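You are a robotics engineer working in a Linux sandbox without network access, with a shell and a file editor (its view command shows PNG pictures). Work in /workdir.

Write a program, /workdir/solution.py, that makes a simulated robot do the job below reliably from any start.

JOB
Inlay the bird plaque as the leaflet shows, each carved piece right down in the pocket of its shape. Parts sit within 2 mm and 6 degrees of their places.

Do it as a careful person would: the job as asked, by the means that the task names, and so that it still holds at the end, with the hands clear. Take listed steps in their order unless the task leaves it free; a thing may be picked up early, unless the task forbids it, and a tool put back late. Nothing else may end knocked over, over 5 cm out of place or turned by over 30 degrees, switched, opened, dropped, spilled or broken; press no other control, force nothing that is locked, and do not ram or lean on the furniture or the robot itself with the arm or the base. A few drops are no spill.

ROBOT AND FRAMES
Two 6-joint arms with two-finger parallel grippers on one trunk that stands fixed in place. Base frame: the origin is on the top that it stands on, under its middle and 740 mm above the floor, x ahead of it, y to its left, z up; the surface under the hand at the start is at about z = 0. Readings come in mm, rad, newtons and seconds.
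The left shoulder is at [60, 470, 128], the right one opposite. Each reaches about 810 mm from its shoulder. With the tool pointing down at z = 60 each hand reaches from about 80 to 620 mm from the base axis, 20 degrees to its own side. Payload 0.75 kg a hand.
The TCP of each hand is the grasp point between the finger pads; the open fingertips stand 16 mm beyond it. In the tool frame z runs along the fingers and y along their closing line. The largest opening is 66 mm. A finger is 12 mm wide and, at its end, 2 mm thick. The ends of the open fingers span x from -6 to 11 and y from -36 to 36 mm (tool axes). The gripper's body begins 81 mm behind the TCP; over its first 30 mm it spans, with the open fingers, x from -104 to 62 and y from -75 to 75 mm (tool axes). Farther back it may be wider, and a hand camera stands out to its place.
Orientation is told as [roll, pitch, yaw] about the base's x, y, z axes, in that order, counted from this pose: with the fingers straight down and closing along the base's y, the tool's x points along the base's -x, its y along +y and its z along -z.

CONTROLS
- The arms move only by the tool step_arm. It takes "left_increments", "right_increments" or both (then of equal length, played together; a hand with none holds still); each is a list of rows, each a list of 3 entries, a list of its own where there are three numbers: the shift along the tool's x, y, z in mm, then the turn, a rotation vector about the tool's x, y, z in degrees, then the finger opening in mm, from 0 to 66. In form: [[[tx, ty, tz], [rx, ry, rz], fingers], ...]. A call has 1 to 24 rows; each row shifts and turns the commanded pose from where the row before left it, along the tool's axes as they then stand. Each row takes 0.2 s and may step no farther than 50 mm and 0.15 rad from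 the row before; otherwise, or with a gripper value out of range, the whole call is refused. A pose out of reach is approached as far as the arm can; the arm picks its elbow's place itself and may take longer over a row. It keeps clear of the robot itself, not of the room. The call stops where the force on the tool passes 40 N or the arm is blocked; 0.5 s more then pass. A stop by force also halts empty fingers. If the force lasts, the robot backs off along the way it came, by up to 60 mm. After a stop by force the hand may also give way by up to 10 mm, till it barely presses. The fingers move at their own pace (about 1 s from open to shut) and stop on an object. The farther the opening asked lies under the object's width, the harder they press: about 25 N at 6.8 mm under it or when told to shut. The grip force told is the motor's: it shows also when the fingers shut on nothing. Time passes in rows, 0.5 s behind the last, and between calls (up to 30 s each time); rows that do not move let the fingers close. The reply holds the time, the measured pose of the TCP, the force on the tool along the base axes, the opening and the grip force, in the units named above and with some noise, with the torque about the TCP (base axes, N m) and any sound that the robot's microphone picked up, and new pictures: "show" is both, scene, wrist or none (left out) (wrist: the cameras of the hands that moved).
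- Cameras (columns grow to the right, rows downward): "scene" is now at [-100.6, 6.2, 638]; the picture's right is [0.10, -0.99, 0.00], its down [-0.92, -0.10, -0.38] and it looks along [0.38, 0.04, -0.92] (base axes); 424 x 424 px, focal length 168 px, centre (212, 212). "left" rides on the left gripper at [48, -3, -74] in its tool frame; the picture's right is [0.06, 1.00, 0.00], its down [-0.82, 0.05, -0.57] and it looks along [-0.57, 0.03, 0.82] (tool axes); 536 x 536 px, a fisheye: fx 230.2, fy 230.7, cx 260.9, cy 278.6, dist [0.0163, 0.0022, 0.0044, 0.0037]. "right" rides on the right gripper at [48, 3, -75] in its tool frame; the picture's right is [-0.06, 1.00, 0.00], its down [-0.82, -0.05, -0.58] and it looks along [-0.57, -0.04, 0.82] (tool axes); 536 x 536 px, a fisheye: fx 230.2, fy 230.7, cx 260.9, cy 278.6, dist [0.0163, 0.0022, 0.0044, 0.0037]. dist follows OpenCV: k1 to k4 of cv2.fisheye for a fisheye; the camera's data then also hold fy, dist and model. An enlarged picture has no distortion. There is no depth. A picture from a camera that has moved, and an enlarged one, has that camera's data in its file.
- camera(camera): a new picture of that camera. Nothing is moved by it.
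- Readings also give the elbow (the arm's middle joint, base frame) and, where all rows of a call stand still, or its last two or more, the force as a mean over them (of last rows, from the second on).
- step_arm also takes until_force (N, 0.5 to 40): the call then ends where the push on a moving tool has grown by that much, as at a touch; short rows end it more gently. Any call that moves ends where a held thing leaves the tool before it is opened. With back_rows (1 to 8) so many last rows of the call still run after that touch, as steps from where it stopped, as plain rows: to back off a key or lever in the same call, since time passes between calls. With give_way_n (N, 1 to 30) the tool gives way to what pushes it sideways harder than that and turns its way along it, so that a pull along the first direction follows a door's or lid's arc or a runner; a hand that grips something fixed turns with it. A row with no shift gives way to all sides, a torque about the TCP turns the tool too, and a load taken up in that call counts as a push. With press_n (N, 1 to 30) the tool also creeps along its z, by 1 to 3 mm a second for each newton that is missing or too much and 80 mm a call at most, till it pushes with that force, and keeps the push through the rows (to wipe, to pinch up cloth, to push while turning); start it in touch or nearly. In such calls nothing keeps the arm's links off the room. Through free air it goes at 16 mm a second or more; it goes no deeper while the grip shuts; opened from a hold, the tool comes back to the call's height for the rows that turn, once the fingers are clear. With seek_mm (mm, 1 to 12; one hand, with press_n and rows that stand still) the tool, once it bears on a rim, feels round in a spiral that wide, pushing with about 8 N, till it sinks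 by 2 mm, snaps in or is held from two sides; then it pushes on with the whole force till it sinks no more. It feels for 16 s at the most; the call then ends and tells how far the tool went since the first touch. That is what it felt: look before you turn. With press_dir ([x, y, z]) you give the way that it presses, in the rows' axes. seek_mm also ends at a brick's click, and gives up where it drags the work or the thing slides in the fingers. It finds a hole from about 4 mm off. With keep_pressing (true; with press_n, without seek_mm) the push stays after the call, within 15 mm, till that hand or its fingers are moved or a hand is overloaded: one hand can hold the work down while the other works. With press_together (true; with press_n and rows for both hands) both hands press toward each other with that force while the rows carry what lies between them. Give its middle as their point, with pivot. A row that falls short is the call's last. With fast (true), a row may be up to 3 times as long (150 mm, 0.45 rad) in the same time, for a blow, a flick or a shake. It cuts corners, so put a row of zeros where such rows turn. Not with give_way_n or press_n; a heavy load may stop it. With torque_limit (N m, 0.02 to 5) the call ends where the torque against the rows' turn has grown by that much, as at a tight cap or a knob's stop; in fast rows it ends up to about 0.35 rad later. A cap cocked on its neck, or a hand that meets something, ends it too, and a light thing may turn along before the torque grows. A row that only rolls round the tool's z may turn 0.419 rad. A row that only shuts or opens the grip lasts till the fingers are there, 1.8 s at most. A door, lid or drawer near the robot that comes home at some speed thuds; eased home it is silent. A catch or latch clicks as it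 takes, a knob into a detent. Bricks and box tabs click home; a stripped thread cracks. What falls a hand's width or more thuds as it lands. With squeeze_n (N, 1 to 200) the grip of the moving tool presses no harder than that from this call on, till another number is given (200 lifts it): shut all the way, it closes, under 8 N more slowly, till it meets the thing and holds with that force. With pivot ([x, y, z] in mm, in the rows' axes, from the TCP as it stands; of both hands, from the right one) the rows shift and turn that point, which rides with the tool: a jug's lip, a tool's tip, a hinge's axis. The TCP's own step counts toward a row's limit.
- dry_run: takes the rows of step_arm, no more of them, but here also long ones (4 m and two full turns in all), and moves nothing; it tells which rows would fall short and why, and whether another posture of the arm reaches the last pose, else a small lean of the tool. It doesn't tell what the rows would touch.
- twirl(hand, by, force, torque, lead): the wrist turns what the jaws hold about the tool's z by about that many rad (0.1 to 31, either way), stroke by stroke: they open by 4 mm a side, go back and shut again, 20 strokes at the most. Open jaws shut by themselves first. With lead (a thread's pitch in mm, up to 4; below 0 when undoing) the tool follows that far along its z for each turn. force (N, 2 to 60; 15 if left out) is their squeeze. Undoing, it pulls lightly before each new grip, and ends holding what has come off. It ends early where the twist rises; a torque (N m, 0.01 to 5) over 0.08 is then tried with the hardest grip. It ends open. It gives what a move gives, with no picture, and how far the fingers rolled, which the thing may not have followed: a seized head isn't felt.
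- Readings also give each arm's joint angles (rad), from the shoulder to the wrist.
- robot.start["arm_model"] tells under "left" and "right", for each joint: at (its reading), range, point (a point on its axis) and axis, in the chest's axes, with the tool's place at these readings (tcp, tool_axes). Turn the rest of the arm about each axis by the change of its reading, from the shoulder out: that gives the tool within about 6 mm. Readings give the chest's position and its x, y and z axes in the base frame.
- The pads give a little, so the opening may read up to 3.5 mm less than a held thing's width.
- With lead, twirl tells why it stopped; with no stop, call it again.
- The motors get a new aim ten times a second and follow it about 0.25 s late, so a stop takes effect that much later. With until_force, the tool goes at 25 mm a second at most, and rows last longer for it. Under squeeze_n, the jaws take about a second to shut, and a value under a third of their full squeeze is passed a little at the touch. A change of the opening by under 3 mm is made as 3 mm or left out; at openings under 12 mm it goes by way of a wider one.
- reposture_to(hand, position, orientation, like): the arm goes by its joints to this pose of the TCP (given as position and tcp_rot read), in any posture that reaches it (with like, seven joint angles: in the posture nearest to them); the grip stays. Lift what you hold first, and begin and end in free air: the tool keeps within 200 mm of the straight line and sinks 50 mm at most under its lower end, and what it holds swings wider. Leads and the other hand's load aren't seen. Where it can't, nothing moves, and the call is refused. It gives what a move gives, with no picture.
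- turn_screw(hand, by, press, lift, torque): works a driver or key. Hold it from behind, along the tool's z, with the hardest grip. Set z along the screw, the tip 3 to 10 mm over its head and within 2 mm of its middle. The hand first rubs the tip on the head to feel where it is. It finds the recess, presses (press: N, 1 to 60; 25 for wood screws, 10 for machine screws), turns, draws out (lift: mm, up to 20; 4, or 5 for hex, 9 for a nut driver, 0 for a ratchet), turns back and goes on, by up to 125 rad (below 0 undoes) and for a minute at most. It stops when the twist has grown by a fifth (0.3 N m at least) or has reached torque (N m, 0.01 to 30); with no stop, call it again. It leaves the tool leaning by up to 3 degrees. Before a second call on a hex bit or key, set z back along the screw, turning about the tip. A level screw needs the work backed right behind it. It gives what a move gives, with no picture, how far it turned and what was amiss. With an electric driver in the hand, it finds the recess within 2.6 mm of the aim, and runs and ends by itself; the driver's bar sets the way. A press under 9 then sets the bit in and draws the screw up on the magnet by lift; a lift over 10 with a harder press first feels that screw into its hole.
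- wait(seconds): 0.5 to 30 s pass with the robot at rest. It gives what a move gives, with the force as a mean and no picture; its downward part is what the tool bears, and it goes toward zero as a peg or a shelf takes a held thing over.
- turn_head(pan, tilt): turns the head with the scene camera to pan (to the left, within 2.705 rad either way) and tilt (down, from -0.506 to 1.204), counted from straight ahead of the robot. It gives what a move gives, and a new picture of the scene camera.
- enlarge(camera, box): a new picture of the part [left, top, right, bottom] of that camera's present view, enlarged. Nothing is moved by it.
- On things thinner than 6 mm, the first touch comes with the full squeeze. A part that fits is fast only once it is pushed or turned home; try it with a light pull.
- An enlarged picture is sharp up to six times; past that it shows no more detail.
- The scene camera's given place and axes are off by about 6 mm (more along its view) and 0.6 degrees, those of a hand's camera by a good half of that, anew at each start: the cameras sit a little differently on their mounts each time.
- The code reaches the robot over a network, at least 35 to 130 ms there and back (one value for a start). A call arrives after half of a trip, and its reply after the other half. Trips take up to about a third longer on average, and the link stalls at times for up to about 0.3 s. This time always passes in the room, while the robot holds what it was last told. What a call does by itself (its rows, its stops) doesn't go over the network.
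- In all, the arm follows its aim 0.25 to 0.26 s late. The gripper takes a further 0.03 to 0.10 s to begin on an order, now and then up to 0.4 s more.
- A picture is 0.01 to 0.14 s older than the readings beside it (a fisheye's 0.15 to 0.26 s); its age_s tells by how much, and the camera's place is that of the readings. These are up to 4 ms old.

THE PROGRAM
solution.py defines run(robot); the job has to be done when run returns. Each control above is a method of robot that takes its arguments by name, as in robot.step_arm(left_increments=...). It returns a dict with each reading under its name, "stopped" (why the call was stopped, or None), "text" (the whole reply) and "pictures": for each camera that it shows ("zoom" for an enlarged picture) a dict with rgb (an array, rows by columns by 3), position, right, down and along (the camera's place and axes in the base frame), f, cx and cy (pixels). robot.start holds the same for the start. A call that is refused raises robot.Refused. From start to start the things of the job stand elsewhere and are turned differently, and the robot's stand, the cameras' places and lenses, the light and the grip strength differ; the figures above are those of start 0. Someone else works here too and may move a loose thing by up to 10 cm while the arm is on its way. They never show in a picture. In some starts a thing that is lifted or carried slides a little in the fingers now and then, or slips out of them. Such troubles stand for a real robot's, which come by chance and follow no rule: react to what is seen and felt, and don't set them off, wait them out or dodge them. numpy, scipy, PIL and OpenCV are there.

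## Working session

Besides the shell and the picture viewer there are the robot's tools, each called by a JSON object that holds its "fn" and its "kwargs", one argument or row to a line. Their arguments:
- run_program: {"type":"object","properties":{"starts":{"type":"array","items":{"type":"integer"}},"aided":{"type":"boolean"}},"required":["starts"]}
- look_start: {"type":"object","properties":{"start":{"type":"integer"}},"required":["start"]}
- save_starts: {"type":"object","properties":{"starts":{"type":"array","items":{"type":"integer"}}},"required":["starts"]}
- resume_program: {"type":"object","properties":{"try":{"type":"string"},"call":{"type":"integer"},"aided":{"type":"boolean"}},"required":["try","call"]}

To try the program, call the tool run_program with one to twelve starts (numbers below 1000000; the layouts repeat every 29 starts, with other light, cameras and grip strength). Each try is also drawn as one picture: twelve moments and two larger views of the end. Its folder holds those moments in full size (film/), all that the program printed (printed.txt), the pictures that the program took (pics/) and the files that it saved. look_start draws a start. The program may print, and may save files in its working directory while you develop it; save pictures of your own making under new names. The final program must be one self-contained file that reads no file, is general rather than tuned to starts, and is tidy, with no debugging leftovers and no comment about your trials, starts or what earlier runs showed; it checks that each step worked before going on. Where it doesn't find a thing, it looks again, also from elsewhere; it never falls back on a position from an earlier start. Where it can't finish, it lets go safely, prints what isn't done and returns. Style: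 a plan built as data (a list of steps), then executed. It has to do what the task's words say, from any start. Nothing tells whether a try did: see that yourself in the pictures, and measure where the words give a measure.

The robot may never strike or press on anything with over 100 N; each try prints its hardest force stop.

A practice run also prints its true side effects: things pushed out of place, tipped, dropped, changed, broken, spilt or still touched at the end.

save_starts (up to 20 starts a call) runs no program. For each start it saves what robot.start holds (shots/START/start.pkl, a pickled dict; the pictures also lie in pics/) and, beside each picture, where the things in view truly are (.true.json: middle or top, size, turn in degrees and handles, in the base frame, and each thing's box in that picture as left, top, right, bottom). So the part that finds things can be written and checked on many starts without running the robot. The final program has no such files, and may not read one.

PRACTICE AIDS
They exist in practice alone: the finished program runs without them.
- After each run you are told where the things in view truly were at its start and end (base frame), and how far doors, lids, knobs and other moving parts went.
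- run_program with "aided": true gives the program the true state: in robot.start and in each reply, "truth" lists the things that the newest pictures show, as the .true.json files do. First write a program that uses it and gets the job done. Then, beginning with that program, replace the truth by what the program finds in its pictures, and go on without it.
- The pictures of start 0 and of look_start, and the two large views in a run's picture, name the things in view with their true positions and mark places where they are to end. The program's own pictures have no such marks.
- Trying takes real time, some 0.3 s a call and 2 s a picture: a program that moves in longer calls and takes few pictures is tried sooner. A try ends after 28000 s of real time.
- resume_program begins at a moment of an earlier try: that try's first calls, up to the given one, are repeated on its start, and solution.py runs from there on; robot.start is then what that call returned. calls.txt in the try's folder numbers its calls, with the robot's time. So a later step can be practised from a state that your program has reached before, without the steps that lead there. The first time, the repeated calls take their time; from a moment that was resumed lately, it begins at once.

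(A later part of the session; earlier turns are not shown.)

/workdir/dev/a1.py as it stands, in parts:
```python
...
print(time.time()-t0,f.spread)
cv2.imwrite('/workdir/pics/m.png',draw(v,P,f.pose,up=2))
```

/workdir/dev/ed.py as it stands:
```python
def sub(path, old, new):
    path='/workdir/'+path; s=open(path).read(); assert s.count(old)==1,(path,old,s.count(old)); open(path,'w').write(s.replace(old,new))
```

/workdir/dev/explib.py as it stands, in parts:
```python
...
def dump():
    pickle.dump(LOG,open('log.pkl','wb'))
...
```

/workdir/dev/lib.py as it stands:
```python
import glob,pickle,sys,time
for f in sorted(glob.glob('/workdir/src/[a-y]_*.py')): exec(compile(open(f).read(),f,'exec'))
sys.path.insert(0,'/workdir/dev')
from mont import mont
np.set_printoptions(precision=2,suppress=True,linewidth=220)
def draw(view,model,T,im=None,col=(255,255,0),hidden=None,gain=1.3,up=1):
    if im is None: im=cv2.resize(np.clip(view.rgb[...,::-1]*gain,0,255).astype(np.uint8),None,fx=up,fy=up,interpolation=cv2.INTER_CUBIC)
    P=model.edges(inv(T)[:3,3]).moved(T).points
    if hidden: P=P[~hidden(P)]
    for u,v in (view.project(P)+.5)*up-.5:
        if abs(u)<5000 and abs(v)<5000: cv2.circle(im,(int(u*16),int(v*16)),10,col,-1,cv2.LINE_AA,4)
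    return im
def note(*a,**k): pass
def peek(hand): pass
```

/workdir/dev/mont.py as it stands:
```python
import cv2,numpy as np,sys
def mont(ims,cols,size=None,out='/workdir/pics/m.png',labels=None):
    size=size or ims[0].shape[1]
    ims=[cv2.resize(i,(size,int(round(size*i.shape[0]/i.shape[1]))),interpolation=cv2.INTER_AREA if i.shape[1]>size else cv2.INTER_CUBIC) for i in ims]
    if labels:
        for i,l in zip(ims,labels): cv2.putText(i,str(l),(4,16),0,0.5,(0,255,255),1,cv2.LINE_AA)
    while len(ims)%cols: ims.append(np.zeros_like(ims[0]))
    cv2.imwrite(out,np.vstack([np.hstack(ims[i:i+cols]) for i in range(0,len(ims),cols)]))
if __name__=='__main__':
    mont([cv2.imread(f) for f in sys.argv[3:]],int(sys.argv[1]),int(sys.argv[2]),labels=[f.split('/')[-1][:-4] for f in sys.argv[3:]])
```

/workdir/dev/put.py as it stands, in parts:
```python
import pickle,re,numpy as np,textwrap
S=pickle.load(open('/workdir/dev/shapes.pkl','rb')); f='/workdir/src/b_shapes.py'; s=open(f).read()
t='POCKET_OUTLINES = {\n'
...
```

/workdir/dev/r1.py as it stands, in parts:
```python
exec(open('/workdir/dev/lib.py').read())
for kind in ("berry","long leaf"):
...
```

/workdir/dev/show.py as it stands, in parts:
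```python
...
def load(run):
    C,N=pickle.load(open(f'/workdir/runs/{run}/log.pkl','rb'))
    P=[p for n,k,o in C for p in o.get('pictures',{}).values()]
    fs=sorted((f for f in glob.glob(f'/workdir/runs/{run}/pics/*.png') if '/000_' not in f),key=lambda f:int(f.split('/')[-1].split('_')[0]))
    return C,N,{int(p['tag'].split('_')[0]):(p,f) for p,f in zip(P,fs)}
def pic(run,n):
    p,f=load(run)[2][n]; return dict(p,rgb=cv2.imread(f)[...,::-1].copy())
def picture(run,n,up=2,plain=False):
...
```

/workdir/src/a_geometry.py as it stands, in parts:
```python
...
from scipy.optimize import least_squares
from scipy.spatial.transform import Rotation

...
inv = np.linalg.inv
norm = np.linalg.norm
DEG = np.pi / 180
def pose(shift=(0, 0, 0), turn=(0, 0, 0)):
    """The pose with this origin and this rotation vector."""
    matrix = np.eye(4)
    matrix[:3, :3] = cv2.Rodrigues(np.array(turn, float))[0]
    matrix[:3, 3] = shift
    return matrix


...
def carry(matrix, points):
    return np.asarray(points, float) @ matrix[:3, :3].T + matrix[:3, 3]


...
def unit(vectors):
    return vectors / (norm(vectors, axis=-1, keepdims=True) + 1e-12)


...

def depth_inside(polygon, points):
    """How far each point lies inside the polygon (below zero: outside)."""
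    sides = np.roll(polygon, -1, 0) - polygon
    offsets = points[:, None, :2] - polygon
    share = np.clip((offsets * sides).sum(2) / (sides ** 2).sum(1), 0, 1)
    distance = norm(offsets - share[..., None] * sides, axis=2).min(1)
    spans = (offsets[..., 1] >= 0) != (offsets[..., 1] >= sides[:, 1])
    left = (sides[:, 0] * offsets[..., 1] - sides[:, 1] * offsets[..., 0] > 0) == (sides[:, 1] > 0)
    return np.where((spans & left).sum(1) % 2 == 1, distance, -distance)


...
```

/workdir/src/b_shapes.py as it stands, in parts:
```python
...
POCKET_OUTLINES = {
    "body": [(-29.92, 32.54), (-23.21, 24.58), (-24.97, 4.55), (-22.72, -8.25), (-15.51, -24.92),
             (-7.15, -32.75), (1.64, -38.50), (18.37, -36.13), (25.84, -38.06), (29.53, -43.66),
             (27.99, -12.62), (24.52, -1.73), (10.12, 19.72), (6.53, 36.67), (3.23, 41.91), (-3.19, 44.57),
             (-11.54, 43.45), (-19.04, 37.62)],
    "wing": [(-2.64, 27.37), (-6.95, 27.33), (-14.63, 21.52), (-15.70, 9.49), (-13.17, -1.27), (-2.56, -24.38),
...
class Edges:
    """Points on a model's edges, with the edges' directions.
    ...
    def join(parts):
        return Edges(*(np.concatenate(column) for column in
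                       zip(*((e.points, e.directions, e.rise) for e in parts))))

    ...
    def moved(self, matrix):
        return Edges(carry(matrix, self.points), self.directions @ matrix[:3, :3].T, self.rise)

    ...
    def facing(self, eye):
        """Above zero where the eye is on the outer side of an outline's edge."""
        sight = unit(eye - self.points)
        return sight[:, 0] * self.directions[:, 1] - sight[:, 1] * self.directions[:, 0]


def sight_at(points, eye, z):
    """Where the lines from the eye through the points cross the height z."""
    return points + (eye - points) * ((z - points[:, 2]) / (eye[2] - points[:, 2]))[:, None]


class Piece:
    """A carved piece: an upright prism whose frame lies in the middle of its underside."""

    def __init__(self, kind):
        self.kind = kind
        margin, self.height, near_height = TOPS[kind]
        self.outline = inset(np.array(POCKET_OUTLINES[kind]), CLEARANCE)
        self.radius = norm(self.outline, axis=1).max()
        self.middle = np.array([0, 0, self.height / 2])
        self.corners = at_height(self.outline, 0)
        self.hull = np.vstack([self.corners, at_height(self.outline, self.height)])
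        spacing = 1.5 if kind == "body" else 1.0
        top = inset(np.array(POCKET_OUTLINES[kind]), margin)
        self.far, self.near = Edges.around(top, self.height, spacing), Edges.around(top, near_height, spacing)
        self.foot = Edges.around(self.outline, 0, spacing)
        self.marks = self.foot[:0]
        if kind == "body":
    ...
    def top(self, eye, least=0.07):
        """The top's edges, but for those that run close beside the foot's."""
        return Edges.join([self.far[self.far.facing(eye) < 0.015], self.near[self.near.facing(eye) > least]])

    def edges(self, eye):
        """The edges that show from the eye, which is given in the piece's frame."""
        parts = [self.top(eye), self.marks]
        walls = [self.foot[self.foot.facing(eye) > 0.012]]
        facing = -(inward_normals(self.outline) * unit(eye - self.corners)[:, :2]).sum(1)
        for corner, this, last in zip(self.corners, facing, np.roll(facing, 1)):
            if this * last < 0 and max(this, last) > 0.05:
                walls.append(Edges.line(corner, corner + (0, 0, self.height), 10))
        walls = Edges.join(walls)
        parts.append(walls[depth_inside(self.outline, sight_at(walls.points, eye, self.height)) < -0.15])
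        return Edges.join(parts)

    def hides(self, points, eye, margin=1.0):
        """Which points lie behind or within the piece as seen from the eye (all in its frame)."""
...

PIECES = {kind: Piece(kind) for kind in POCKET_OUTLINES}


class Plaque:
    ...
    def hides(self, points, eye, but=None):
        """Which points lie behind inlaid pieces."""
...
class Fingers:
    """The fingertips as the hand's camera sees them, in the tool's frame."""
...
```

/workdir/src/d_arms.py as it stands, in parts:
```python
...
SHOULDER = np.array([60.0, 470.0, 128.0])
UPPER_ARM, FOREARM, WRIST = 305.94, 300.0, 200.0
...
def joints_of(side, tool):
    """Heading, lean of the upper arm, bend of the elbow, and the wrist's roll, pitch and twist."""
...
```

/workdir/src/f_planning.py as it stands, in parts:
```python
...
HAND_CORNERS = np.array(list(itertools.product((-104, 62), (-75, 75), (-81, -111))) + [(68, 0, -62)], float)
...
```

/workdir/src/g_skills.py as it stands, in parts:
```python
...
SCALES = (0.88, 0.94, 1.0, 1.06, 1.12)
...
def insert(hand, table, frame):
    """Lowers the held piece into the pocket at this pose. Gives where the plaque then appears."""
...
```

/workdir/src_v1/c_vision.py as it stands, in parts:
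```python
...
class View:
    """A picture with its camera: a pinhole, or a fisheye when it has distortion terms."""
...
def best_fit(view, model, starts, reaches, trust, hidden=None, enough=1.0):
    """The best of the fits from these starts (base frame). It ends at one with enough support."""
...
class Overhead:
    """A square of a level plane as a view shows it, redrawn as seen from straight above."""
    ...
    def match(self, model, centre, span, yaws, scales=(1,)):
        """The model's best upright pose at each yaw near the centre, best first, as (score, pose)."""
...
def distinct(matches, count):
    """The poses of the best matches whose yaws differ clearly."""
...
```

{"fn": "run_program", "kwargs": {
  "starts": [0,1],
  "aided": true
}}

```text
start 0: the program ran to its end; ended at 35 s after 702 calls; force stops 0; side effects: none; picture: runs/021_start0/film.png
truly, at the start (base frame, mm): walnut plaque middle [318.0, 22.0, 12.0], turned -77.0 degrees; bird body middle [401.0, 350.0, 16.0], turned -102.0 degrees; bird wing middle [411.0, 246.0, 15.0], turned -65.0 degrees; bird tail middle [325.0, 234.0, 16.0], turned -125.0 degrees; branch middle [281.0, 351.0, 15.0], turned -80.0 degrees; long leaf middle [396.0, -176.0, 15.0], turned -91.0 degrees; long leaf middle [395.0, -252.0, 15.0], turned -106.0 degrees; long leaf middle [393.0, -328.0, 15.0], turned -151.0 degrees; short leaf middle [291.0, -174.0, 15.0], turned -121.0 degrees; short leaf middle [291.0, -250.0, 15.0], turned -81.0 degrees; short leaf middle [289.0, -325.0, 15.0], turned -26.0 degrees; berry middle [119.0, 283.0, 9.0], turned -159.0 degrees; berry middle [260.0, 215.0, 15.0], turned -90.0 degrees; leaf tray middle [350.0, -252.0, 8.0], turned -91.0 degrees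; bird tray middle [355.0, 305.0, 8.0], turned -90.0 degrees; leaflet middle [612.0, 25.0, 133.0], turned -90.0 degrees
truly, at the end (base frame, mm): walnut plaque middle [318.0, 22.0, 12.0], turned -77.0 degrees; bird body middle [401.0, 350.0, 16.0], turned -102.0 degrees; bird wing middle [411.0, 246.0, 15.0], turned -65.0 degrees; bird tail middle [325.0, 234.0, 16.0], turned -125.0 degrees; branch middle [281.0, 351.0, 15.0], turned -80.0 degrees; long leaf middle [396.0, -176.0, 15.0], turned -91.0 degrees; long leaf middle [395.0, -252.0, 15.0], turned -106.0 degrees; long leaf middle [393.0, -328.0, 15.0], turned -151.0 degrees; short leaf middle [291.0, -174.0, 15.0], turned -121.0 degrees; short leaf middle [291.0, -250.0, 15.0], turned -81.0 degrees; short leaf middle [289.0, -325.0, 15.0], turned -26.0 degrees; berry middle [119.0, 283.0, 9.0], turned -159.0 degrees; berry middle [260.0, 215.0, 15.0], turned -90.0 degrees; bird tray middle [355.0, 305.0, 8.0], turned -90.0 degrees; leaf tray middle [350.0, -252.0, 8.0], turned -91.0 degrees; leaflet middle [612.0, 25.0, 133.0], turned -90.0 degrees

start 1: the program ran to its end; ended at 61 s after 702 calls; force stops 0; side effects: none; picture: runs/021_start1/film.png
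truly, at the start (base frame, mm): walnut plaque middle [359.0, 4.0, 12.0], turned -80.0 degrees; bird body middle [401.0, 350.0, 16.0], turned -102.0 degrees; bird wing middle [411.0, 246.0, 15.0], turned -65.0 degrees; bird tail middle [325.0, 234.0, 16.0], turned -125.0 degrees; branch middle [281.0, 351.0, 15.0], turned -80.0 degrees; long leaf middle [401.0, -187.0, 15.0], turned -90.0 degrees; long leaf middle [400.0, -263.0, 15.0], turned -105.0 degrees; long leaf middle [400.0, -340.0, 15.0], turned -150.0 degrees; short leaf middle [296.0, -188.0, 15.0], turned -120.0 degrees; short leaf middle [296.0, -263.0, 15.0], turned -80.0 degrees; short leaf middle [296.0, -338.0, 15.0], turned -25.0 degrees; berry middle [84.0, 250.0, 9.0], turned -85.0 degrees; berry middle [260.0, 215.0, 15.0], turned -90.0 degrees; leaf tray middle [355.0, -265.0, 8.0], turned -90.0 degrees; bird tray middle [355.0, 305.0, 8.0], turned -90.0 degrees; leaflet middle [600.0, 20.0, 133.0], turned -90.0 degrees
truly, at the end (base frame, mm): walnut plaque middle [359.0, 4.0, 12.0], turned -80.0 degrees; bird body middle [401.0, 350.0, 16.0], turned -102.0 degrees; bird wing middle [411.0, 246.0, 15.0], turned -65.0 degrees; bird tail middle [325.0, 234.0, 16.0], turned -125.0 degrees; branch middle [281.0, 351.0, 15.0], turned -80.0 degrees; long leaf middle [401.0, -187.0, 15.0], turned -90.0 degrees; long leaf middle [400.0, -263.0, 15.0], turned -105.0 degrees; long leaf middle [400.0, -340.0, 15.0], turned -150.0 degrees; short leaf middle [296.0, -188.0, 15.0], turned -120.0 degrees; short leaf middle [296.0, -263.0, 15.0], turned -80.0 degrees; short leaf middle [296.0, -338.0, 15.0], turned -25.0 degrees; berry middle [84.0, 250.0, 9.0], turned -85.0 degrees; berry middle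 [260.0, 215.0, 15.0], turned -90.0 degrees; leaf tray middle [355.0, -265.0, 8.0], turned -90.0 degrees; bird tray middle [355.0, 305.0, 8.0], turned -90.0 degrees; leaflet middle [600.0, 20.0, 133.0], turned -90.0 degrees
```

```bash
cd /workdir; cat > dev/r2.py <<'EOF'
exec(open('/workdir/dev/lib.py').read())
import re
D=sum((pickle.load(open(f'/workdir/runs/021_start{s}/dry.pkl','rb')) for s in (0,1)),[])
c=Counter(re.sub(r'[-\d.]+','N',t)[:200] for _,t in D)
for k,v in c.most_common(7): print(v,repr(k))
EOF
python3 dev/r2.py
```

```text
775 'every row is in reach'
323 "left hand would fall short: row N, N (row N: the arm would meet the robot's body; short by N mm and N rad; no clear posture reaches the last pose from here)"
165 "left hand would fall short: row N (row N: the arm would meet the robot's body; short by N mm and N rad; no clear posture reaches the last pose from here; it does with the tool turned by [N, N, N] rad "
71 "left hand would fall short: row N (row N: the arm would meet the robot's body; short by N mm and N rad; no clear posture reaches the last pose from here)"
43 "left hand would fall short: row N, N (row N: the arm would meet the robot's body; short by N mm and N rad; no clear posture reaches the last pose from here; it does with the tool turned by [N, N, N] r"
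11 "left hand would fall short: row N (row N: the arm would meet the robot's body; short by N mm and N rad; another posture of the arm reaches the last pose)"
7 "left hand would fall short: row N, N, N (row N: the arm would meet the robot's body; short by N mm and N rad; no clear posture reaches the last pose from here)"
```

```bash
cd /workdir; cat >> dev/r2.py <<'EOF'
ok=np.array([t.startswith('every') for _,t in D]); T=np.array([t for t,_ in D])
near=norm(T[:,:2,3]-SHOULDER[:2],axis=1)<235
import matplotlib; matplotlib.use('Agg'); import matplotlib.pyplot as plt
fig,ax=plt.subplots(2,3,figsize=(13,8))
def feats(tool,c,half):
    pts=[carry(tool,HAND_CORNERS[:8]),carry(tool,[(0,0,-WRIST)]),carry(tool,[(0,0,-140)]),carry(tool,[(68,0,-62)]),carry(tool,[(0,0,-95)])]
    return [norm(p[:,:2]-c,axis=1).min() for p in pts]
for r,(sel,c) in enumerate(((near,SHOULDER[:2]),(~near,np.zeros(2)))):
    F=np.array([feats(t,c,0) for t in T[sel]]); o=ok[sel]
    for k,(a,b) in enumerate(((0,1),(2,3),(4,1))):
        ax[r,k].scatter(F[o,a],F[o,b],s=6,c='g'); ax[r,k].scatter(F[~o,a],F[~o,b],s=6,c='r'); n=['corner','wrist','z-140','camera','z-95']; ax[r,k].set_xlabel(n[a]); ax[r,k].set_ylabel(n[b]); ax[r,k].grid()
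plt.tight_layout(); plt.savefig('/workdir/pics/m.png',dpi=80)
EOF
python3 dev/r2.py | tail -1 | cut -c1-50
```

```text
7 "left hand would fall short: row N, N, N (row N:Traceback (most recent call last):
  File "/workdir/dev/r2.py", line 8, in <module>
    import matplotlib; matplotlib.use('Agg'); import matplotlib.pyplot as plt
    ^^^^^^^^^^^^^^^^^
ModuleNotFoundError: No module named 'matplotlib'
```

View /workdir/pics/m.png

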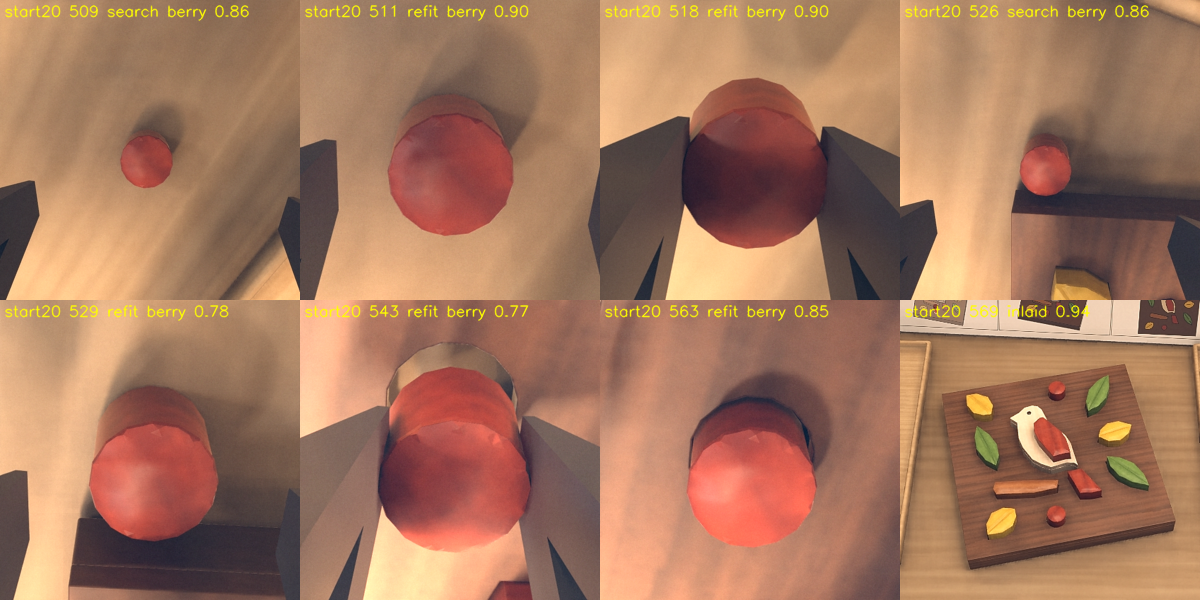

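```bash
cd /workdir; cat > dev/r2.py <<'EOF'
exec(open('/workdir/dev/lib.py').read())
D=sum((pickle.load(open(f'/workdir/runs/021_start{s}/dry.pkl','rb')) for s in (0,1)),[])
ok=np.array([t.startswith('every') for _,t in D]); T=np.array([t for t,_ in D])
near=norm(T[:,:2,3]-SHOULDER[:2],axis=1)<235
def table(a,b,o,ea,eb):
    print('     '+''.join('%7d'%e for e in eb[:-1]))
    for lo,hi in zip(ea,ea[1:]):
        print('%5d'%lo+''.join('%7s'%('%d/%d'%(o[m].sum(),m.sum()) if m.any() else '') for m in [(a>=lo)&(a<hi)&(b>=l)&(b<h) for l,h in zip(eb,eb[1:])]))
for sel,c in ((near,SHOULDER[:2]),(~near,np.zeros(2))):
    w=np.array([norm(carry(t,(0,0,-WRIST))[:2]-c) for t in T[sel]]); k=np.array([norm(carry(t,HAND_CORNERS)[:,:2]-c,axis=1).min() for t in T[sel]])
    print('rows: wrist; cols: corner'); table(w,k,ok[sel],[0,40,60,80,100,120,140,160,180,200,999],[0,20,40,60,80,100,120,140,999])
from scipy.optimize import differential_evolution
def margin(p,TT,c):
    dx,dy,r1,r2,r3,r4,xb,yb=p; c=c+(dx,dy)
    P=np.array([(0,0,-200,1),(0,0,-130,1),(68,0,-75,1),(0,0,0,1)]+[(x,y,-95,1) for x in (-xb,0) for y in (-yb,yb)]).T
    d=norm((TT@P)[:,:2]-c[None,:,None],axis=1)
    return (d-np.array([r1,r2,r3,0]+[r4]*4)).min(1)
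for sel,c in ((near,SHOULDER[:2]),(~near,np.zeros(2))):
    s=np.where(ok[sel],1,-1)
    r=differential_evolution(lambda p: np.mean(1/(1+np.exp(np.clip(s*margin(p,T[sel],c)/3,-30,30)))),[(-70,30),(-20,20)]+[(0,200)]*4+[(0,110),(0,80)],seed=1,maxiter=150)
    m=margin(r.x,T[sel],c); print(r.x,r.fun,'wrong',(s*m<0).sum(),sel.sum(),'worst bad margins',np.sort(m[s<0])[-8:])
EOF
python3 dev/r2.py
```

```text
rows: wrist; cols: corner
           0     20     40     60     80    100    120    140
    0                                                        
   40                                                        
   60                                                        
   80    0/1    0/3    0/2                                   
  100           0/4    0/2    0/1                            
  120   0/19    0/9   0/17    1/6    1/4    2/2    1/1       
  140   0/11   3/20   0/18   7/27   4/15    2/4              
  160   0/12   0/18   3/16  12/28  13/22  12/17    1/1       
  180    0/3   1/16   3/25   8/21  18/23  20/26  11/11       
  200           0/2   0/22  12/43  23/51  68/90 90/105121/134
rows: wrist; cols: corner
           0     20     40     60     80    100    120    140
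    0    0/1    0/6    0/7    1/9    0/7                     
   40           2/9   1/11   0/15    1/8                     
   60    4/6   4/11   1/16    0/8    0/2                     
   80    1/3   3/15    1/6    1/8    1/2                     
  100    3/6   8/18   8/24   4/12    1/1                     
  120    1/8   5/18  10/11  12/14    5/5    1/1              
  140          4/10   9/10   9/10  11/11    6/6    1/1       
  160    1/1    5/6  10/11    7/9  10/10    5/5              
  180    0/2    4/4   8/10    8/8  10/12    9/9    2/2       
  200                  4/4  15/17  31/32  32/32  21/21  37/37
[  3.16   8.16  37.17  48.52  81.71 177.88   6.28   0.  ] 0.11773781274038828 wrong 85 852 worst bad margins [35.55 36.56 39.53 40.82 41.56 42.22 43.99 44.48]
[-21.46 -14.41  39.    60.81  21.52 122.15  20.74   7.34] 0.06919981847646454 wrong 36 548 worst bad margins [ 5.98  7.06  8.3  12.17 17.88 22.64 25.09 49.63]
```

```bash
cd /workdir; cat > dev/r3.py <<'EOF'
exec(open('/workdir/dev/r2.py').read().split("for sel,c in")[0])
import re
S=SHOULDER[:2]
Tn=T[near]; o=ok[near]; txt=[t for (_,t),n in zip(D,near) if n]
print(Counter(re.search(r'row ([\d, ]+) \(',t).group(1) for t in txt if not t.startswith('every')))
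d=Tn[:,:2,3]-S; r=norm(d,axis=1); a=np.degrees(np.arctan2(d[:,1],d[:,0]))
print('rows: tcp distance; cols: bearing'); table(r,a,o,[70,100,120,130,140,150,160,170,180,200,240],[-100,-80,-60,-40,-20,0,20])
from scipy.optimize import differential_evolution
def margin(p,TT):
    r0,r1,r2,r3,r4,r5,xb,yb,zb,yf=p
    P=np.array([(0,yf,10,1),(0,-yf,10,1),(0,0,-200,1),(0,0,-130,1),(68,0,-62,1),(0,75,-85,1),(0,-75,-85,1)]+[(-xb,y,-zb,1) for y in (-yb,yb)]).T
    d=norm((TT@P)[:,:2]-S[None,:,None],axis=1)
    return (d-np.array([r0,r0,r1,r2,r3,r5,r5,r4,r4])).min(1)
s=np.where(o,1,-1)
res=differential_evolution(lambda p: np.mean(1/(1+np.exp(np.clip(s*margin(p,Tn)/2,-30,30)))),[(0,200)]*6+[(0,110),(0,80),(80,140),(0,50)],seed=1,maxiter=300)
m=margin(res.x,Tn); print(res.x,res.fun,'wrong',(s*m<0).sum(),len(s),np.sort(m[s<0])[-8:])
for i in np.argsort(np.where(s<0,-m,99))[:6]: print(Tn[i,:3,3].round(),joints_of('left',Tn[i]),txt[i][27:130])
EOF
python3 dev/r3.py
```

```text
Counter({'5, 6': 232, '6': 176, '4, 5, 6': 6, '3, 4, 5, 6': 1})
rows: tcp distance; cols: bearing
        -100    -80    -60    -40    -20      0
   70   0/10   0/21   0/24   0/15   0/21   0/15
  100   1/18   0/14   0/19   0/18   0/16    0/7
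  120   1/10   1/11    0/6    0/5    0/6       
  130    0/9    1/7   0/13    0/7   1/10    1/4
  140    2/9   6/12    5/9   5/17   6/10    0/1
  150    4/9   4/10    5/8   4/10   4/18    4/7
  160   7/13   6/10    7/8    5/7    0/4    3/5
  170  11/15  12/13  10/11   6/10   7/12    3/3
  180  17/21  16/17  22/23  20/21  12/16   7/12
  200  35/36  45/49  34/36  42/45  37/41  18/18
[121.6  104.77 153.74  88.42 115.83 104.5   87.56   0.    99.81  38.72] 0.060702214762959845 wrong 45 852 [ 4.88  5.14  6.96  7.68  8.39 10.79 12.02 16.32]
[258. 474.  22.] [ 0.31 -0.16  2.54 -0.48  0.64 -1.72]  row 6 (row 6: the arm would meet the robot's body; short by 6.0 mm and 0.0 rad; no clear posture reach
[211. 326.  22.] [ 0.06  0.46  2.37 -0.94  1.25 -1.4 ]  row 6 (row 6: the arm would meet the robot's body; short by 42.0 mm and 0.0 rad; no clear posture reac
[138. 264.  22.] [-1.35 -0.12  2.5   0.3   0.53  2.33]  row 6 (row 6: the arm would meet the robot's body; short by 3.0 mm and 0.0 rad; no clear posture reach
[ 35. 301.  22.] [-2.35  0.18  2.39  0.59  1.12 -2.65]  row 6 (row 6: the arm would meet the robot's body; short by 13.0 mm and 0.0 rad; no clear posture reac
[219. 467.  22.] [ 0.81  0.31  2.42 -0.67  1.21  1.24]  row 6 (row 6: the arm would meet the robot's body; short by 24.0 mm and 0.0 rad; no clear posture reac
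[144. 280.  22.] [-1.9   0.08  2.59  1.11  0.9   0.6 ]  row 6 (row 6: the arm would meet the robot's body; short by 3.0 mm and 0.0 rad; another posture of the
```

```bash
cd /workdir; cat > dev/r4.py <<'EOF'
exec(open('/workdir/dev/r2.py').read().split("for sel,c in")[0])
from scipy.optimize import differential_evolution
Tn=T[~near]; o=ok[~near]; s=np.where(o,1,-1)
print('rows x cols y'); table(Tn[:,0,3],Tn[:,1,3],o,[-20,20,50,70,90,110,130,160],[-60,-20,20,60,90,120,150,200])
P=np.array([(0,39,10,1),(0,-39,10,1),(0,0,-200,1),(0,0,-130,1),(68,0,-62,1),(0,75,-85,1),(0,-75,-85,1),(-88,0,-100,1)]).T
def margin(p,TT):
    r0,r1,r2,r3,r4,r5,cx,cy=p
    d=norm((TT@P)[:,:2]-np.array([cx,cy])[None,:,None],axis=1)
    return (d-np.array([r0,r0,r1,r2,r3,r5,r5,r4])).min(1)
res=differential_evolution(lambda p: np.mean(1/(1+np.exp(np.clip(s*margin(p,Tn)/2,-30,30)))),[(0,200)]*6+[(-100,20),(-10,10)],seed=1,maxiter=300)
m=margin(res.x,Tn); print(res.x,res.fun,'wrong',(s*m<0).sum(),len(s),np.sort(m[s<0])[-8:])
txt=[t for (_,t),n in zip(D,near) if not n]
for i in np.argsort(np.where(s<0,-m,99))[:6]: print(Tn[i,:3,3].round(),carry(Tn[i],(0,0,-200)).round(),txt[i][27:110])
EOF
python3 dev/r4.py
```

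```text
rows x cols y
         -60    -20     20     60     90    120    150
  -20   0/22   0/19   0/15    1/7   4/17  11/15  20/21
   20    0/9   0/14   2/15   2/12   8/10  13/14  22/27
   50    0/5    1/8   0/10    4/7    3/5    9/9  13/15
   70    4/7   4/15   6/14    3/5    5/5    7/7    9/9
   90   5/10    3/6   9/10    6/9    5/7    5/5    9/9
  110    8/8   7/10   8/10    5/5  14/14    3/4  14/14
  130  14/15    6/8  12/12    6/6  11/11  13/13  24/24
[60.1  69.49 80.32 24.25 38.9  44.32 -2.95  6.32] 0.03905839382949115 wrong 17 548 [-1.17 -0.08  0.94  0.97  1.16  2.05 27.43 35.65]
[  7. 117.  22.] [-154.  101.  140.]  row 5, 6 (row 5: the arm would meet the robot's body; short by 76.0 mm and 0.297 r
[157. -22.  22.] [  22. -102.  145.]  row 6 (row 6: the arm would meet the robot's body; short by 48.0 mm and 0.0 rad; a
[128.  16.  22.] [ 48. -74. 181.]  row 6 (row 6: the arm would meet the robot's body; short by 5.0 mm and 0.0 rad; no
[ 74. -37.  22.] [118. -20. 216.]  row 6 (row 6: the arm would meet the robot's body; short by 32.0 mm and 0.0 rad; n
[93.  3. 22.] [ 69.  26. 219.]  row 6 (row 6: the arm would meet the robot's body; short by 14.0 mm and 0.0 rad; n
[23. 95. 22.] [ 72. 109. 215.]  row 6 (row 6: the arm would meet the robot's body; short by 6.0 mm and 0.0 rad; no
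```

```bash
cd /workdir; python3 - <<'EOF'
import json,glob,numpy as np,collections
A=collections.defaultdict(list)
for s in range(29):
    seen=set()
    for f in glob.glob(f'/workdir/shots/{s}/**/*.true.json',recursive=True):
        for t in json.load(open(f))['things']:
            if t['name'] not in seen and not any(k in t['name'] for k in ('leaf ','berry','long','short','branch','bird b','bird w','bird tai')) or t['name']=='leaf tray' and t['name'] not in seen:
                seen.add(t['name']); A[t['name']].append(t)
for k,v in A.items():
    c=np.array([t['centre'] for t in v]); print(k,len(v),c.min(0),c.max(0),v[0].get('size'),'yaw',min(t.get('yaw',0) for t in v),max(t.get('yaw',0) for t in v),'tilt',v[0].get('tilt'),v[0].get('foot_top_z'))
print([int(t['centre'][0]) for t in A['leaflet']])
EOF
python3 dev/show.py 3 420 020_start2 $(python3 -c "
import sys; sys.path.insert(0,'dev')
from show import load
n=[int(x['tag'][:3]) for x in load('020_start2')[1] if x['what'].startswith('scene')][-1]; print(*[str(k)+'p' for k in (n-2,n-1,n)])")
```

```text
walnut plaque 29 [258.  -4.  12.] [365.  74.  12.] [210.0, 210.0, 24.0] yaw -177.0 177.0 tilt 0 [0.0, 24.0]
leaf tray 29 [ 348. -270.    8.] [ 355. -203.    8.] [260.0, 290.0, 15.0] yaw -92.0 -89.0 tilt 0 [0.0, 15.0]
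bird tray 29 [352. 305.   8.] [355. 355.   8.] [260.0, 290.0, 15.0] yaw -90.0 -89.0 tilt 0 [0.0, 15.0]
leaflet 29 [600. -15. 133.] [620.  85. 133.] [420.0, 193.0, 265.0] yaw -93.0 -88.0 tilt 0 [0.0, 265.0]
[612, 600, 600, 609, 615, 616, 606, 615, 617, 612, 607, 612, 607, 607, 620, 612, 612, 609, 613, 620, 610, 616, 610, 610, 614, 616, 609, 607, 618]
```

View /workdir/pics/m.png

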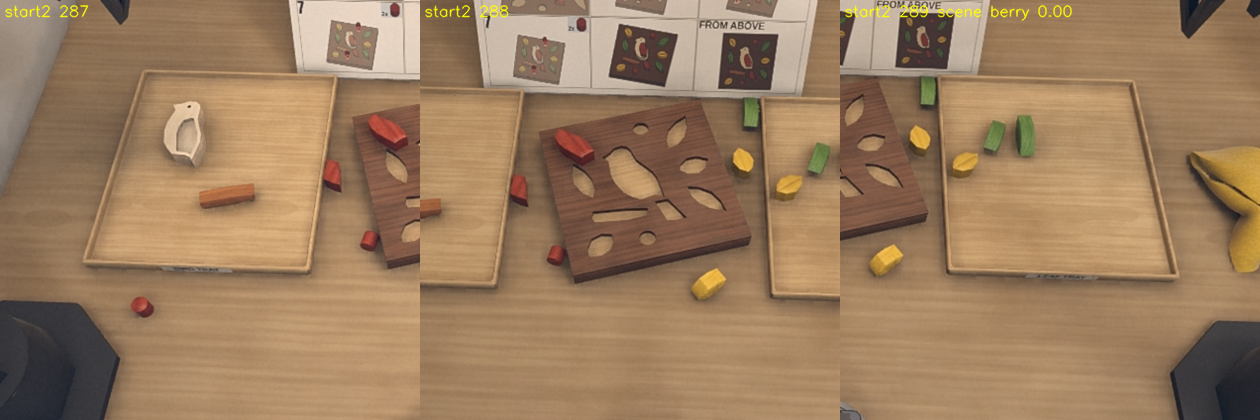

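```bash
cd /workdir; cat > dev/v1.py <<'EOF'
import sys; sys.path.insert(0,'/workdir/dev')
from show import *
ims=[];labs=[]
for s in range(4):
    run=f'020_start{s}'; last=None
    for N in load(run)[1]:
        if N['what'].startswith('view') and N['truth']['tilt'] not in (0,90):
            k=(N['what'],tuple(N['where'])); c=c+1 if k==last else 0; last=k
            if c==1 or (c==0 and 'leaf' in N['what'] and N['truth']['tilt']==180 and s==1):
                im,l=picture(run,int(N['tag'][:3]),plain=True); ims.append(im); labs.append(l[5:12]+N['what'][4:]+' %d'%N['truth']['tilt'])
mont(ims,5,260,labels=labs)
EOF
python3 dev/v1.py
```

```text
(no output)
```

View /workdir/pics/m.png

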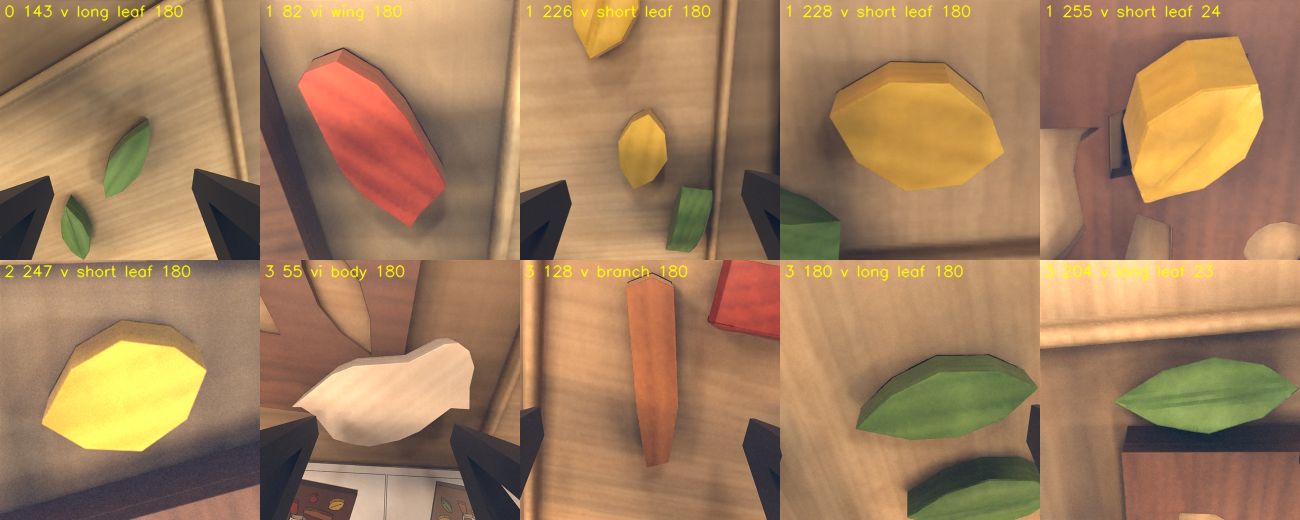

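```bash
cd /workdir; cp -r src src_v2; python3 - <<'EOF'
import sys,re; sys.path.insert(0,'dev')
from ed import sub
# ---- geometry
sub('src/a_geometry.py','''def depth_inside(''','''def convex(points):
    """The anticlockwise polygon round these points, as seen from above."""
    return points[ConvexHull(points[:, :2].round(6)).vertices, :2]


def depth_inside(''')
sub('src/a_geometry.py','from scipy.spatial.transform','from scipy.spatial import ConvexHull\nfrom scipy.spatial.transform')
# ---- shapes
sub('src/b_shapes.py','''    """A carved piece: an upright prism whose frame lies in the middle of its underside."""

    def __init__(self, kind):
        self.kind = kind
''','''    """A carved piece: an upright prism whose frame lies in the middle of its underside."""

    upright, on_side = True, False
    rest = np.eye(4)

    def __init__(self, kind):
        self.kind, self.round = kind, kind == "berry"
''')
sub('src/b_shapes.py','''        parts = [self.top(eye), self.marks]
        walls = [self.foot[self.foot.facing(eye) > 0.012]]
''','''        above = eye[2] > self.height / 2
        parts, rim = ([self.top(eye), self.marks], self.foot) if above else ([self.foot], self.near)
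        walls = [rim[rim.facing(eye) > 0.012]]
''')
sub('src/b_shapes.py','''        parts.append(walls[depth_inside(self.outline, sight_at(walls.points, eye, self.height)) < -0.15])
        return Edges.join(parts)
''','''        if 0 < eye[2] < self.height + 1:
            return Edges.join([walls, parts[0][parts[0].facing(eye) > 0.012]])
        clear = depth_inside(self.outline, sight_at(walls.points, eye, self.height * above)) < -0.15
        return Edges.join(parts + [walls[clear]])
''')
sub('src/b_shapes.py','''PIECES = {kind: Piece(kind) for kind in POCKET_OUTLINES}
''','''class Toppled:
    """A piece that lies upside down, or on its side with its top toward +y.

    Its frame is level and lies on the ground under the piece; rest is the piece's own frame in it.
    """

    upright = False

    def __init__(self, piece, turn):
        self.piece, self.kind = piece, piece.kind
        self.on_side = turn[2, 2] > -0.5
        self.round = piece.round and not self.on_side
        self.rest = pose((*-carry(turn, piece.middle)[:2], -carry(turn, piece.hull)[:, 2].min())) @ turn
        self.hull, self.middle = carry(self.rest, piece.hull), carry(self.rest, piece.middle)
        self.outline = convex(self.hull) if self.on_side else carry(self.rest, piece.corners)[::-1, :2]
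        self.height, self.radius = self.hull[:, 2].max(), piece.radius

    def edges(self, eye):
        return self.piece.edges(carry(inv(self.rest), eye)).moved(self.rest)


def rests_of(piece):
    """The ways in which a piece can lie: upright, upside down, and on each side that it balances on."""
    starts = convex(piece.outline)[:, :2]
    ends = np.roll(starts, -1, 0)
    sides = [pose(turn=(-np.pi / 2, 0, 0)) @ pose(turn=(0, 0, np.pi - np.arctan2(along[1], along[0])))
             for start, end, along in zip(starts, ends, unit(ends - starts)) if start @ along < 0 < end @ along]
    return [piece] + [Toppled(piece, turn) for turn in [pose(turn=(np.pi, 0, 0))] + sides[:1 if piece.round else None]]


PIECES = {kind: Piece(kind) for kind in POCKET_OUTLINES}
RESTS = {kind: rests_of(piece) for kind, piece in PIECES.items()}
''')
EOF
cat > dev/r5.py <<'EOF'
exec(open('/workdir/dev/lib.py').read())
for k,R in RESTS.items():
    m=cv2.moments(R[0].outline.astype(np.float32)); print(k,'centroid %.1f %.1f'%(m['m10']/m['m00'],m['m01']/m['m00']),[(round(r.height,1),round(r.middle[2],1),round(np.ptp(r.outline[:,0])),len(r.outline)) for r in R[1:]])
EOF
python3 dev/r5.py | sed 's/np.float64//g'; cat dev/k5.py | head -40
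```

```text
body centroid -0.0 0.0 [((19.6), (9.8), 58, 18), ((93.7), (42.8), 50, 4), ((48.3), (23.3), 91, 4), ((45.0), (23.7), 94, 4), ((45.2), (21.0), 94, 4), ((89.6), (44.1), 50, 4)]
wing centroid -0.0 0.0 [((16.9), (8.4), 31, 10), ((50.9), (23.8), 30, 4), ((25.0), (12.6), 55, 4), ((27.4), (12.4), 54, 4), ((24.6), (12.0), 55, 4)]
tail centroid -0.1 0.0 [((17.9), (9.0), 29, 5), ((29.7), (15.5), 29, 4), ((20.6), (9.0), 36, 4), ((28.7), (13.1), 33, 4), ((18.9), (8.1), 39, 4)]
branch centroid -0.1 0.0 [((17.4), (8.7), 67, 7), ((15.1), (7.7), 66, 4), ((15.1), (7.2), 66, 4)]
long leaf centroid -0.0 0.0 [((17.0), (8.5), 55, 8), ((21.2), (10.7), 54, 4), ((20.6), (9.9), 54, 4), ((21.4), (10.5), 53, 4), ((21.1), (10.5), 53, 4)]
short leaf centroid -0.0 -0.0 [((16.8), (8.4), 38, 8), ((24.4), (12.0), 36, 4), ((24.6), (12.0), 35, 4), ((24.0), (11.4), 37, 4), ((25.0), (12.5), 34, 4)]
berry centroid 0.0 0.0 [((16.8), (8.4), 18, 16), ((17.9), (9.0), 18, 4)]
from v2 import *
import lib
from show import load,pic
R={k:([],[]) for k in PIECES}
def views(run):
    if run.startswith('011'): return [o['pictures']['zoom'] for t,o in pickle.load(open(f'/workdir/runs/{run}/log.pkl','rb')) if t=='scene']
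    C=load(run)[0]; return [pic(run,i+1) for i,c in enumerate(C) if c[1].get('camera')=='scene'][:3]
for run in sys.argv[1:]:
    s=int(run.split('start')[1]); TR=truths(s%29); V=views(run)
    class Rb:
        start=pickle.load(open(f'/workdir/shots/{s%29}/start.pkl','rb')); it=iter(V)
        def enlarge(self,**k): return {'pictures':{'zoom':next(self.it)}}
    cands=[]
    lib.print=lambda *a: cands.append(a) if a[0]=='   cand' else None
    T=Table(Rb()); t0=time.time(); T.survey(False)
    for _,k,p,txt in cands:
        d=min([norm(c[:2]-p[:2]) for n,c,y in TR if n==k]+[99]); R[k][int(d>25)].append([*map(float,txt.split()),s,p[2]])
    miss=[n for n,c,y in TR if n in PIECES and not any(p.kind==n and norm(p.frame[:2,3]-c[:2])<25 for p in T.loose)]
    print(run,'%.1fs'%(time.time()-t0),len(T.loose),'missing',miss)
for k,(a,b) in R.items():
    a=np.array(a); print(k,'true n',len(a),'min',a[:,:3].min(0),'min prod %.2f'%(a[:,0]*a[:,1]*a[:,2]**.5).min(), 'false',len(b),[(x[:3],x[3],int(x[4])) for x in sorted(b,key=lambda x:-x[0]*x[1]*x[2]**.5)[:3]])
```

```bash
cd /workdir; python3 - <<'EOF'
import sys,re; sys.path.insert(0,'dev')
from ed import sub
sub('src/b_shapes.py','''    starts = convex(piece.outline)[:, :2]
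    ends = np.roll(starts, -1, 0)
    sides = [pose(turn=(-np.pi / 2, 0, 0)) @ pose(turn=(0, 0, np.pi - np.arctan2(along[1], along[0])))
             for start, end, along in zip(starts, ends, unit(ends - starts)) if start @ along < 0 < end @ along]
    return [piece] + [Toppled(piece, turn) for turn in [pose(turn=(np.pi, 0, 0))] + sides[:1 if piece.round else None]]
''','''    corners = convex(piece.outline)
    turns = [pose(turn=(np.pi, 0, 0))]
    for start, end in zip(corners, np.roll(corners, -1, 0)):
        along = unit(end - start)
        if start @ along < 0 < end @ along and norm(start - start @ along * along) < 30:
            turns.append(pose(turn=(-np.pi / 2, 0, 0)) @ pose(turn=(0, 0, np.pi - np.arctan2(along[1], along[0]))))
    return [piece] + [Toppled(piece, turn) for turn in turns[:2 if piece.round else None]]
''')
EOF
cat > dev/t1.py <<'EOF'
"""fits of all rests in recorded hand views -> /tmp/t1.pkl"""
exec(open('/workdir/dev/lib.py').read())
from show import load,pic
def covers(h): return lambda P: Fingers(h['width']).hides(carry(h['camera'],P),h['camera'][:3,3])
def yaws(model,step): return [0.0] if model.round else np.arange(0,360,step)*DEG
def locate(view,model,guess,hidden):
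    top=guess[:3,3]+(0,0,model.height)
    matches=Overhead(view,top,model.radius+50,0.8,hidden).match(model,top,34,yaws(model,7.5),SCALES)
    fit=best_fit(view,model,distinct(matches,3),(3,1.5,0.8,0.5),(5,0.06),hidden)
    return fit,matches[0][0]
def cases():
    out=[]
    for s in range(4):
        run=f'020_start{s}'; last=None
        for N in load(run)[1]:
            if N['what'].startswith('view'):
                k=(N['what'],tuple(N['where'])); c=c+1 if k==last else 0; last=k
                w=N['where']; g={15:6.3,16:6.3,18:6.3,19:6.3,13:6.3,27:6.3,33:24,34:24,31:24}.get(int(w[2]),0)
                out.append(dict(run=run,n=int(N['tag'][:3]),kind=N['what'][5:],tilt=N['truth']['tilt'],cam=N['cam'],hand=N['hand'],guess=pose((w[0],w[1],g)),c=c,where=w))
    return out
def view_of(c):
    v=View(pic(c['run'],c['n'])); v.pose=c['cam']; return v
def work(c):
    cv2.setNumThreads(1); v=view_of(c); t=time.time()
    c['fits']=[locate(v,m,c['guess'],covers(c['hand'])) for m in RESTS[c['kind']]]; c['t']=time.time()-t; c['f']=v.focal[0]; return c
if __name__=='__main__':
    import multiprocessing as mp
    R=mp.Pool(2).map(work,[c for c in cases() if c['c']<2],1); pickle.dump(R,open('/tmp/t1.pkl','wb'))
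    for a,b in itertools.groupby(R,lambda c:(c['run'],tuple(c['where']))):
        b=list(b); print(a[0][-1],b[0]['n'],'%-10s %3d'%(b[0]['kind'],b[0]['tilt']),' | '.join(' '.join('%2.0f'%(99*f.support) for f,_ in c['fits']).ljust(17) for c in b))
    print(np.mean([c['t'] for c in R]))
EOF
OMP_NUM_THREADS=1 python3 dev/t1.py | sort -k1,1 -s | awk '{print}' | sort -t'|' -k1.18,1.21 -s
```

```text
0 118 branch       0 82 69 66 72       | 92 59 70 62      
0 229 short leaf   0 96 51 31 26 25 33 | 89 36 32 40 20 28
0 253 short leaf   0 98 60 48 53 48 46 | 91 42 23 21 39 24
0 276 berry        0 78 76 34          | 78 77 24         
1 111 branch       0 78 62 67 72       | 73 35 65 53      
2 101 tail         0 77 49 54 52 58 52 | 90 40 52 55 53 42
2 219 short leaf   0 94 61 56 51 58 47 | 81 43 31 29 31 28
3 150 long leaf    0 96 72 31 33 29 32 | 91 53 26 31 29 26
3 283 short leaf   0 99 62 37 28 23 32 | 91 51 28 26 19 26
3 325 berry        0 83 80 46          | 79 75 28         
2 77 wing         0 83 57 51 44 48 38 | 90 47 37 38 39 41
1 53 body         0 94 48 34 31 36    | 93 41 31 35 27   
2 52 body         0 90 51 29 29 31    | 98 29 30 26 30   
3 202 long leaf   23 64 49 63 65 54 67 | 60 44 48 41 41 65
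1 253 short leaf  24 47 49 34 37 31 25 | 33 26 29 31 26 28
0 182 long leaf   90 38 41 89 87 89 88 | 24 23 68 47 43 83
0 205 short leaf  90 34 29 96 91 92 94 | 29 24 58 84 39 38
0 300 berry       90 31 34 83          | 26 27 82         
1 134 long leaf   90 24 31 57 58 63 53 | 40 39 78 92 87 71
1 159 long leaf   90 41 38 77 76 81 78 | 24 24 82 57 51 87
1 182 long leaf   90 34 31 94 95 91 96
1 203 short leaf  90 33 35 80 91 78 70 | 22 27 49 64 37 57
1 278 berry       90 50 38 96          | 28 25 69         
1 304 berry       90 44 43 77          | 34 25 86         
2 125 branch      90 62 51 93 98       | 55 63 74 62      
2 150 long leaf   90 42 47 81 85 73 78
2 171 long leaf   90 40 37 83 77 78 82 | 34 35 60 74 71 43
2 196 long leaf   90 46 42 71 68 72 73 | 34 35 72 59 48 79
2 268 short leaf  90 52 42 74 55 56 65 | 25 25 56 40 41 56
2 291 berry       90 64 50 82          | 46 42 76         
3 102 tail        90 49 42 54 64 50 93 | 30 40 67 70 66 87
3 228 short leaf  90 34 36 70 79 68 71 | 17 23 70 80 76 64
3 254 short leaf  90 35 34 93 95 87 96 | 25 30 74 42 45 46
0 141 long leaf  180 67 93 19 28 29 23 | 68 90 33 34 35 36
1 226 short leaf 180 60 96 61 47 59 69 | 26 88 15 25 21 18
2 245 short leaf 180 59 95 48 57 57 59 | 40 92 31 35 31 32
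3 126 branch     180 58 97 72 71       | 53 90 61 66      
3 178 long leaf  180 74 97 38 39 33 33 | 65 94 26 29 31 24
1.0485976962816148
1 80 wing       180 36 94 38 41 38 32 | 32 90 17 23 26 25
3 53 body       180 33 95 31 27 33    | 22 99 11 20 22   
0 55 body        90 42 34 44 44 96    | 25 23 48 54 53   
0 93 tail        90 46 61 66 88 51 76 | 32 36 65 93 36 68
3 79 wing        90 48 44 43 73 86 62 | 32 32 34 42 50 88
```

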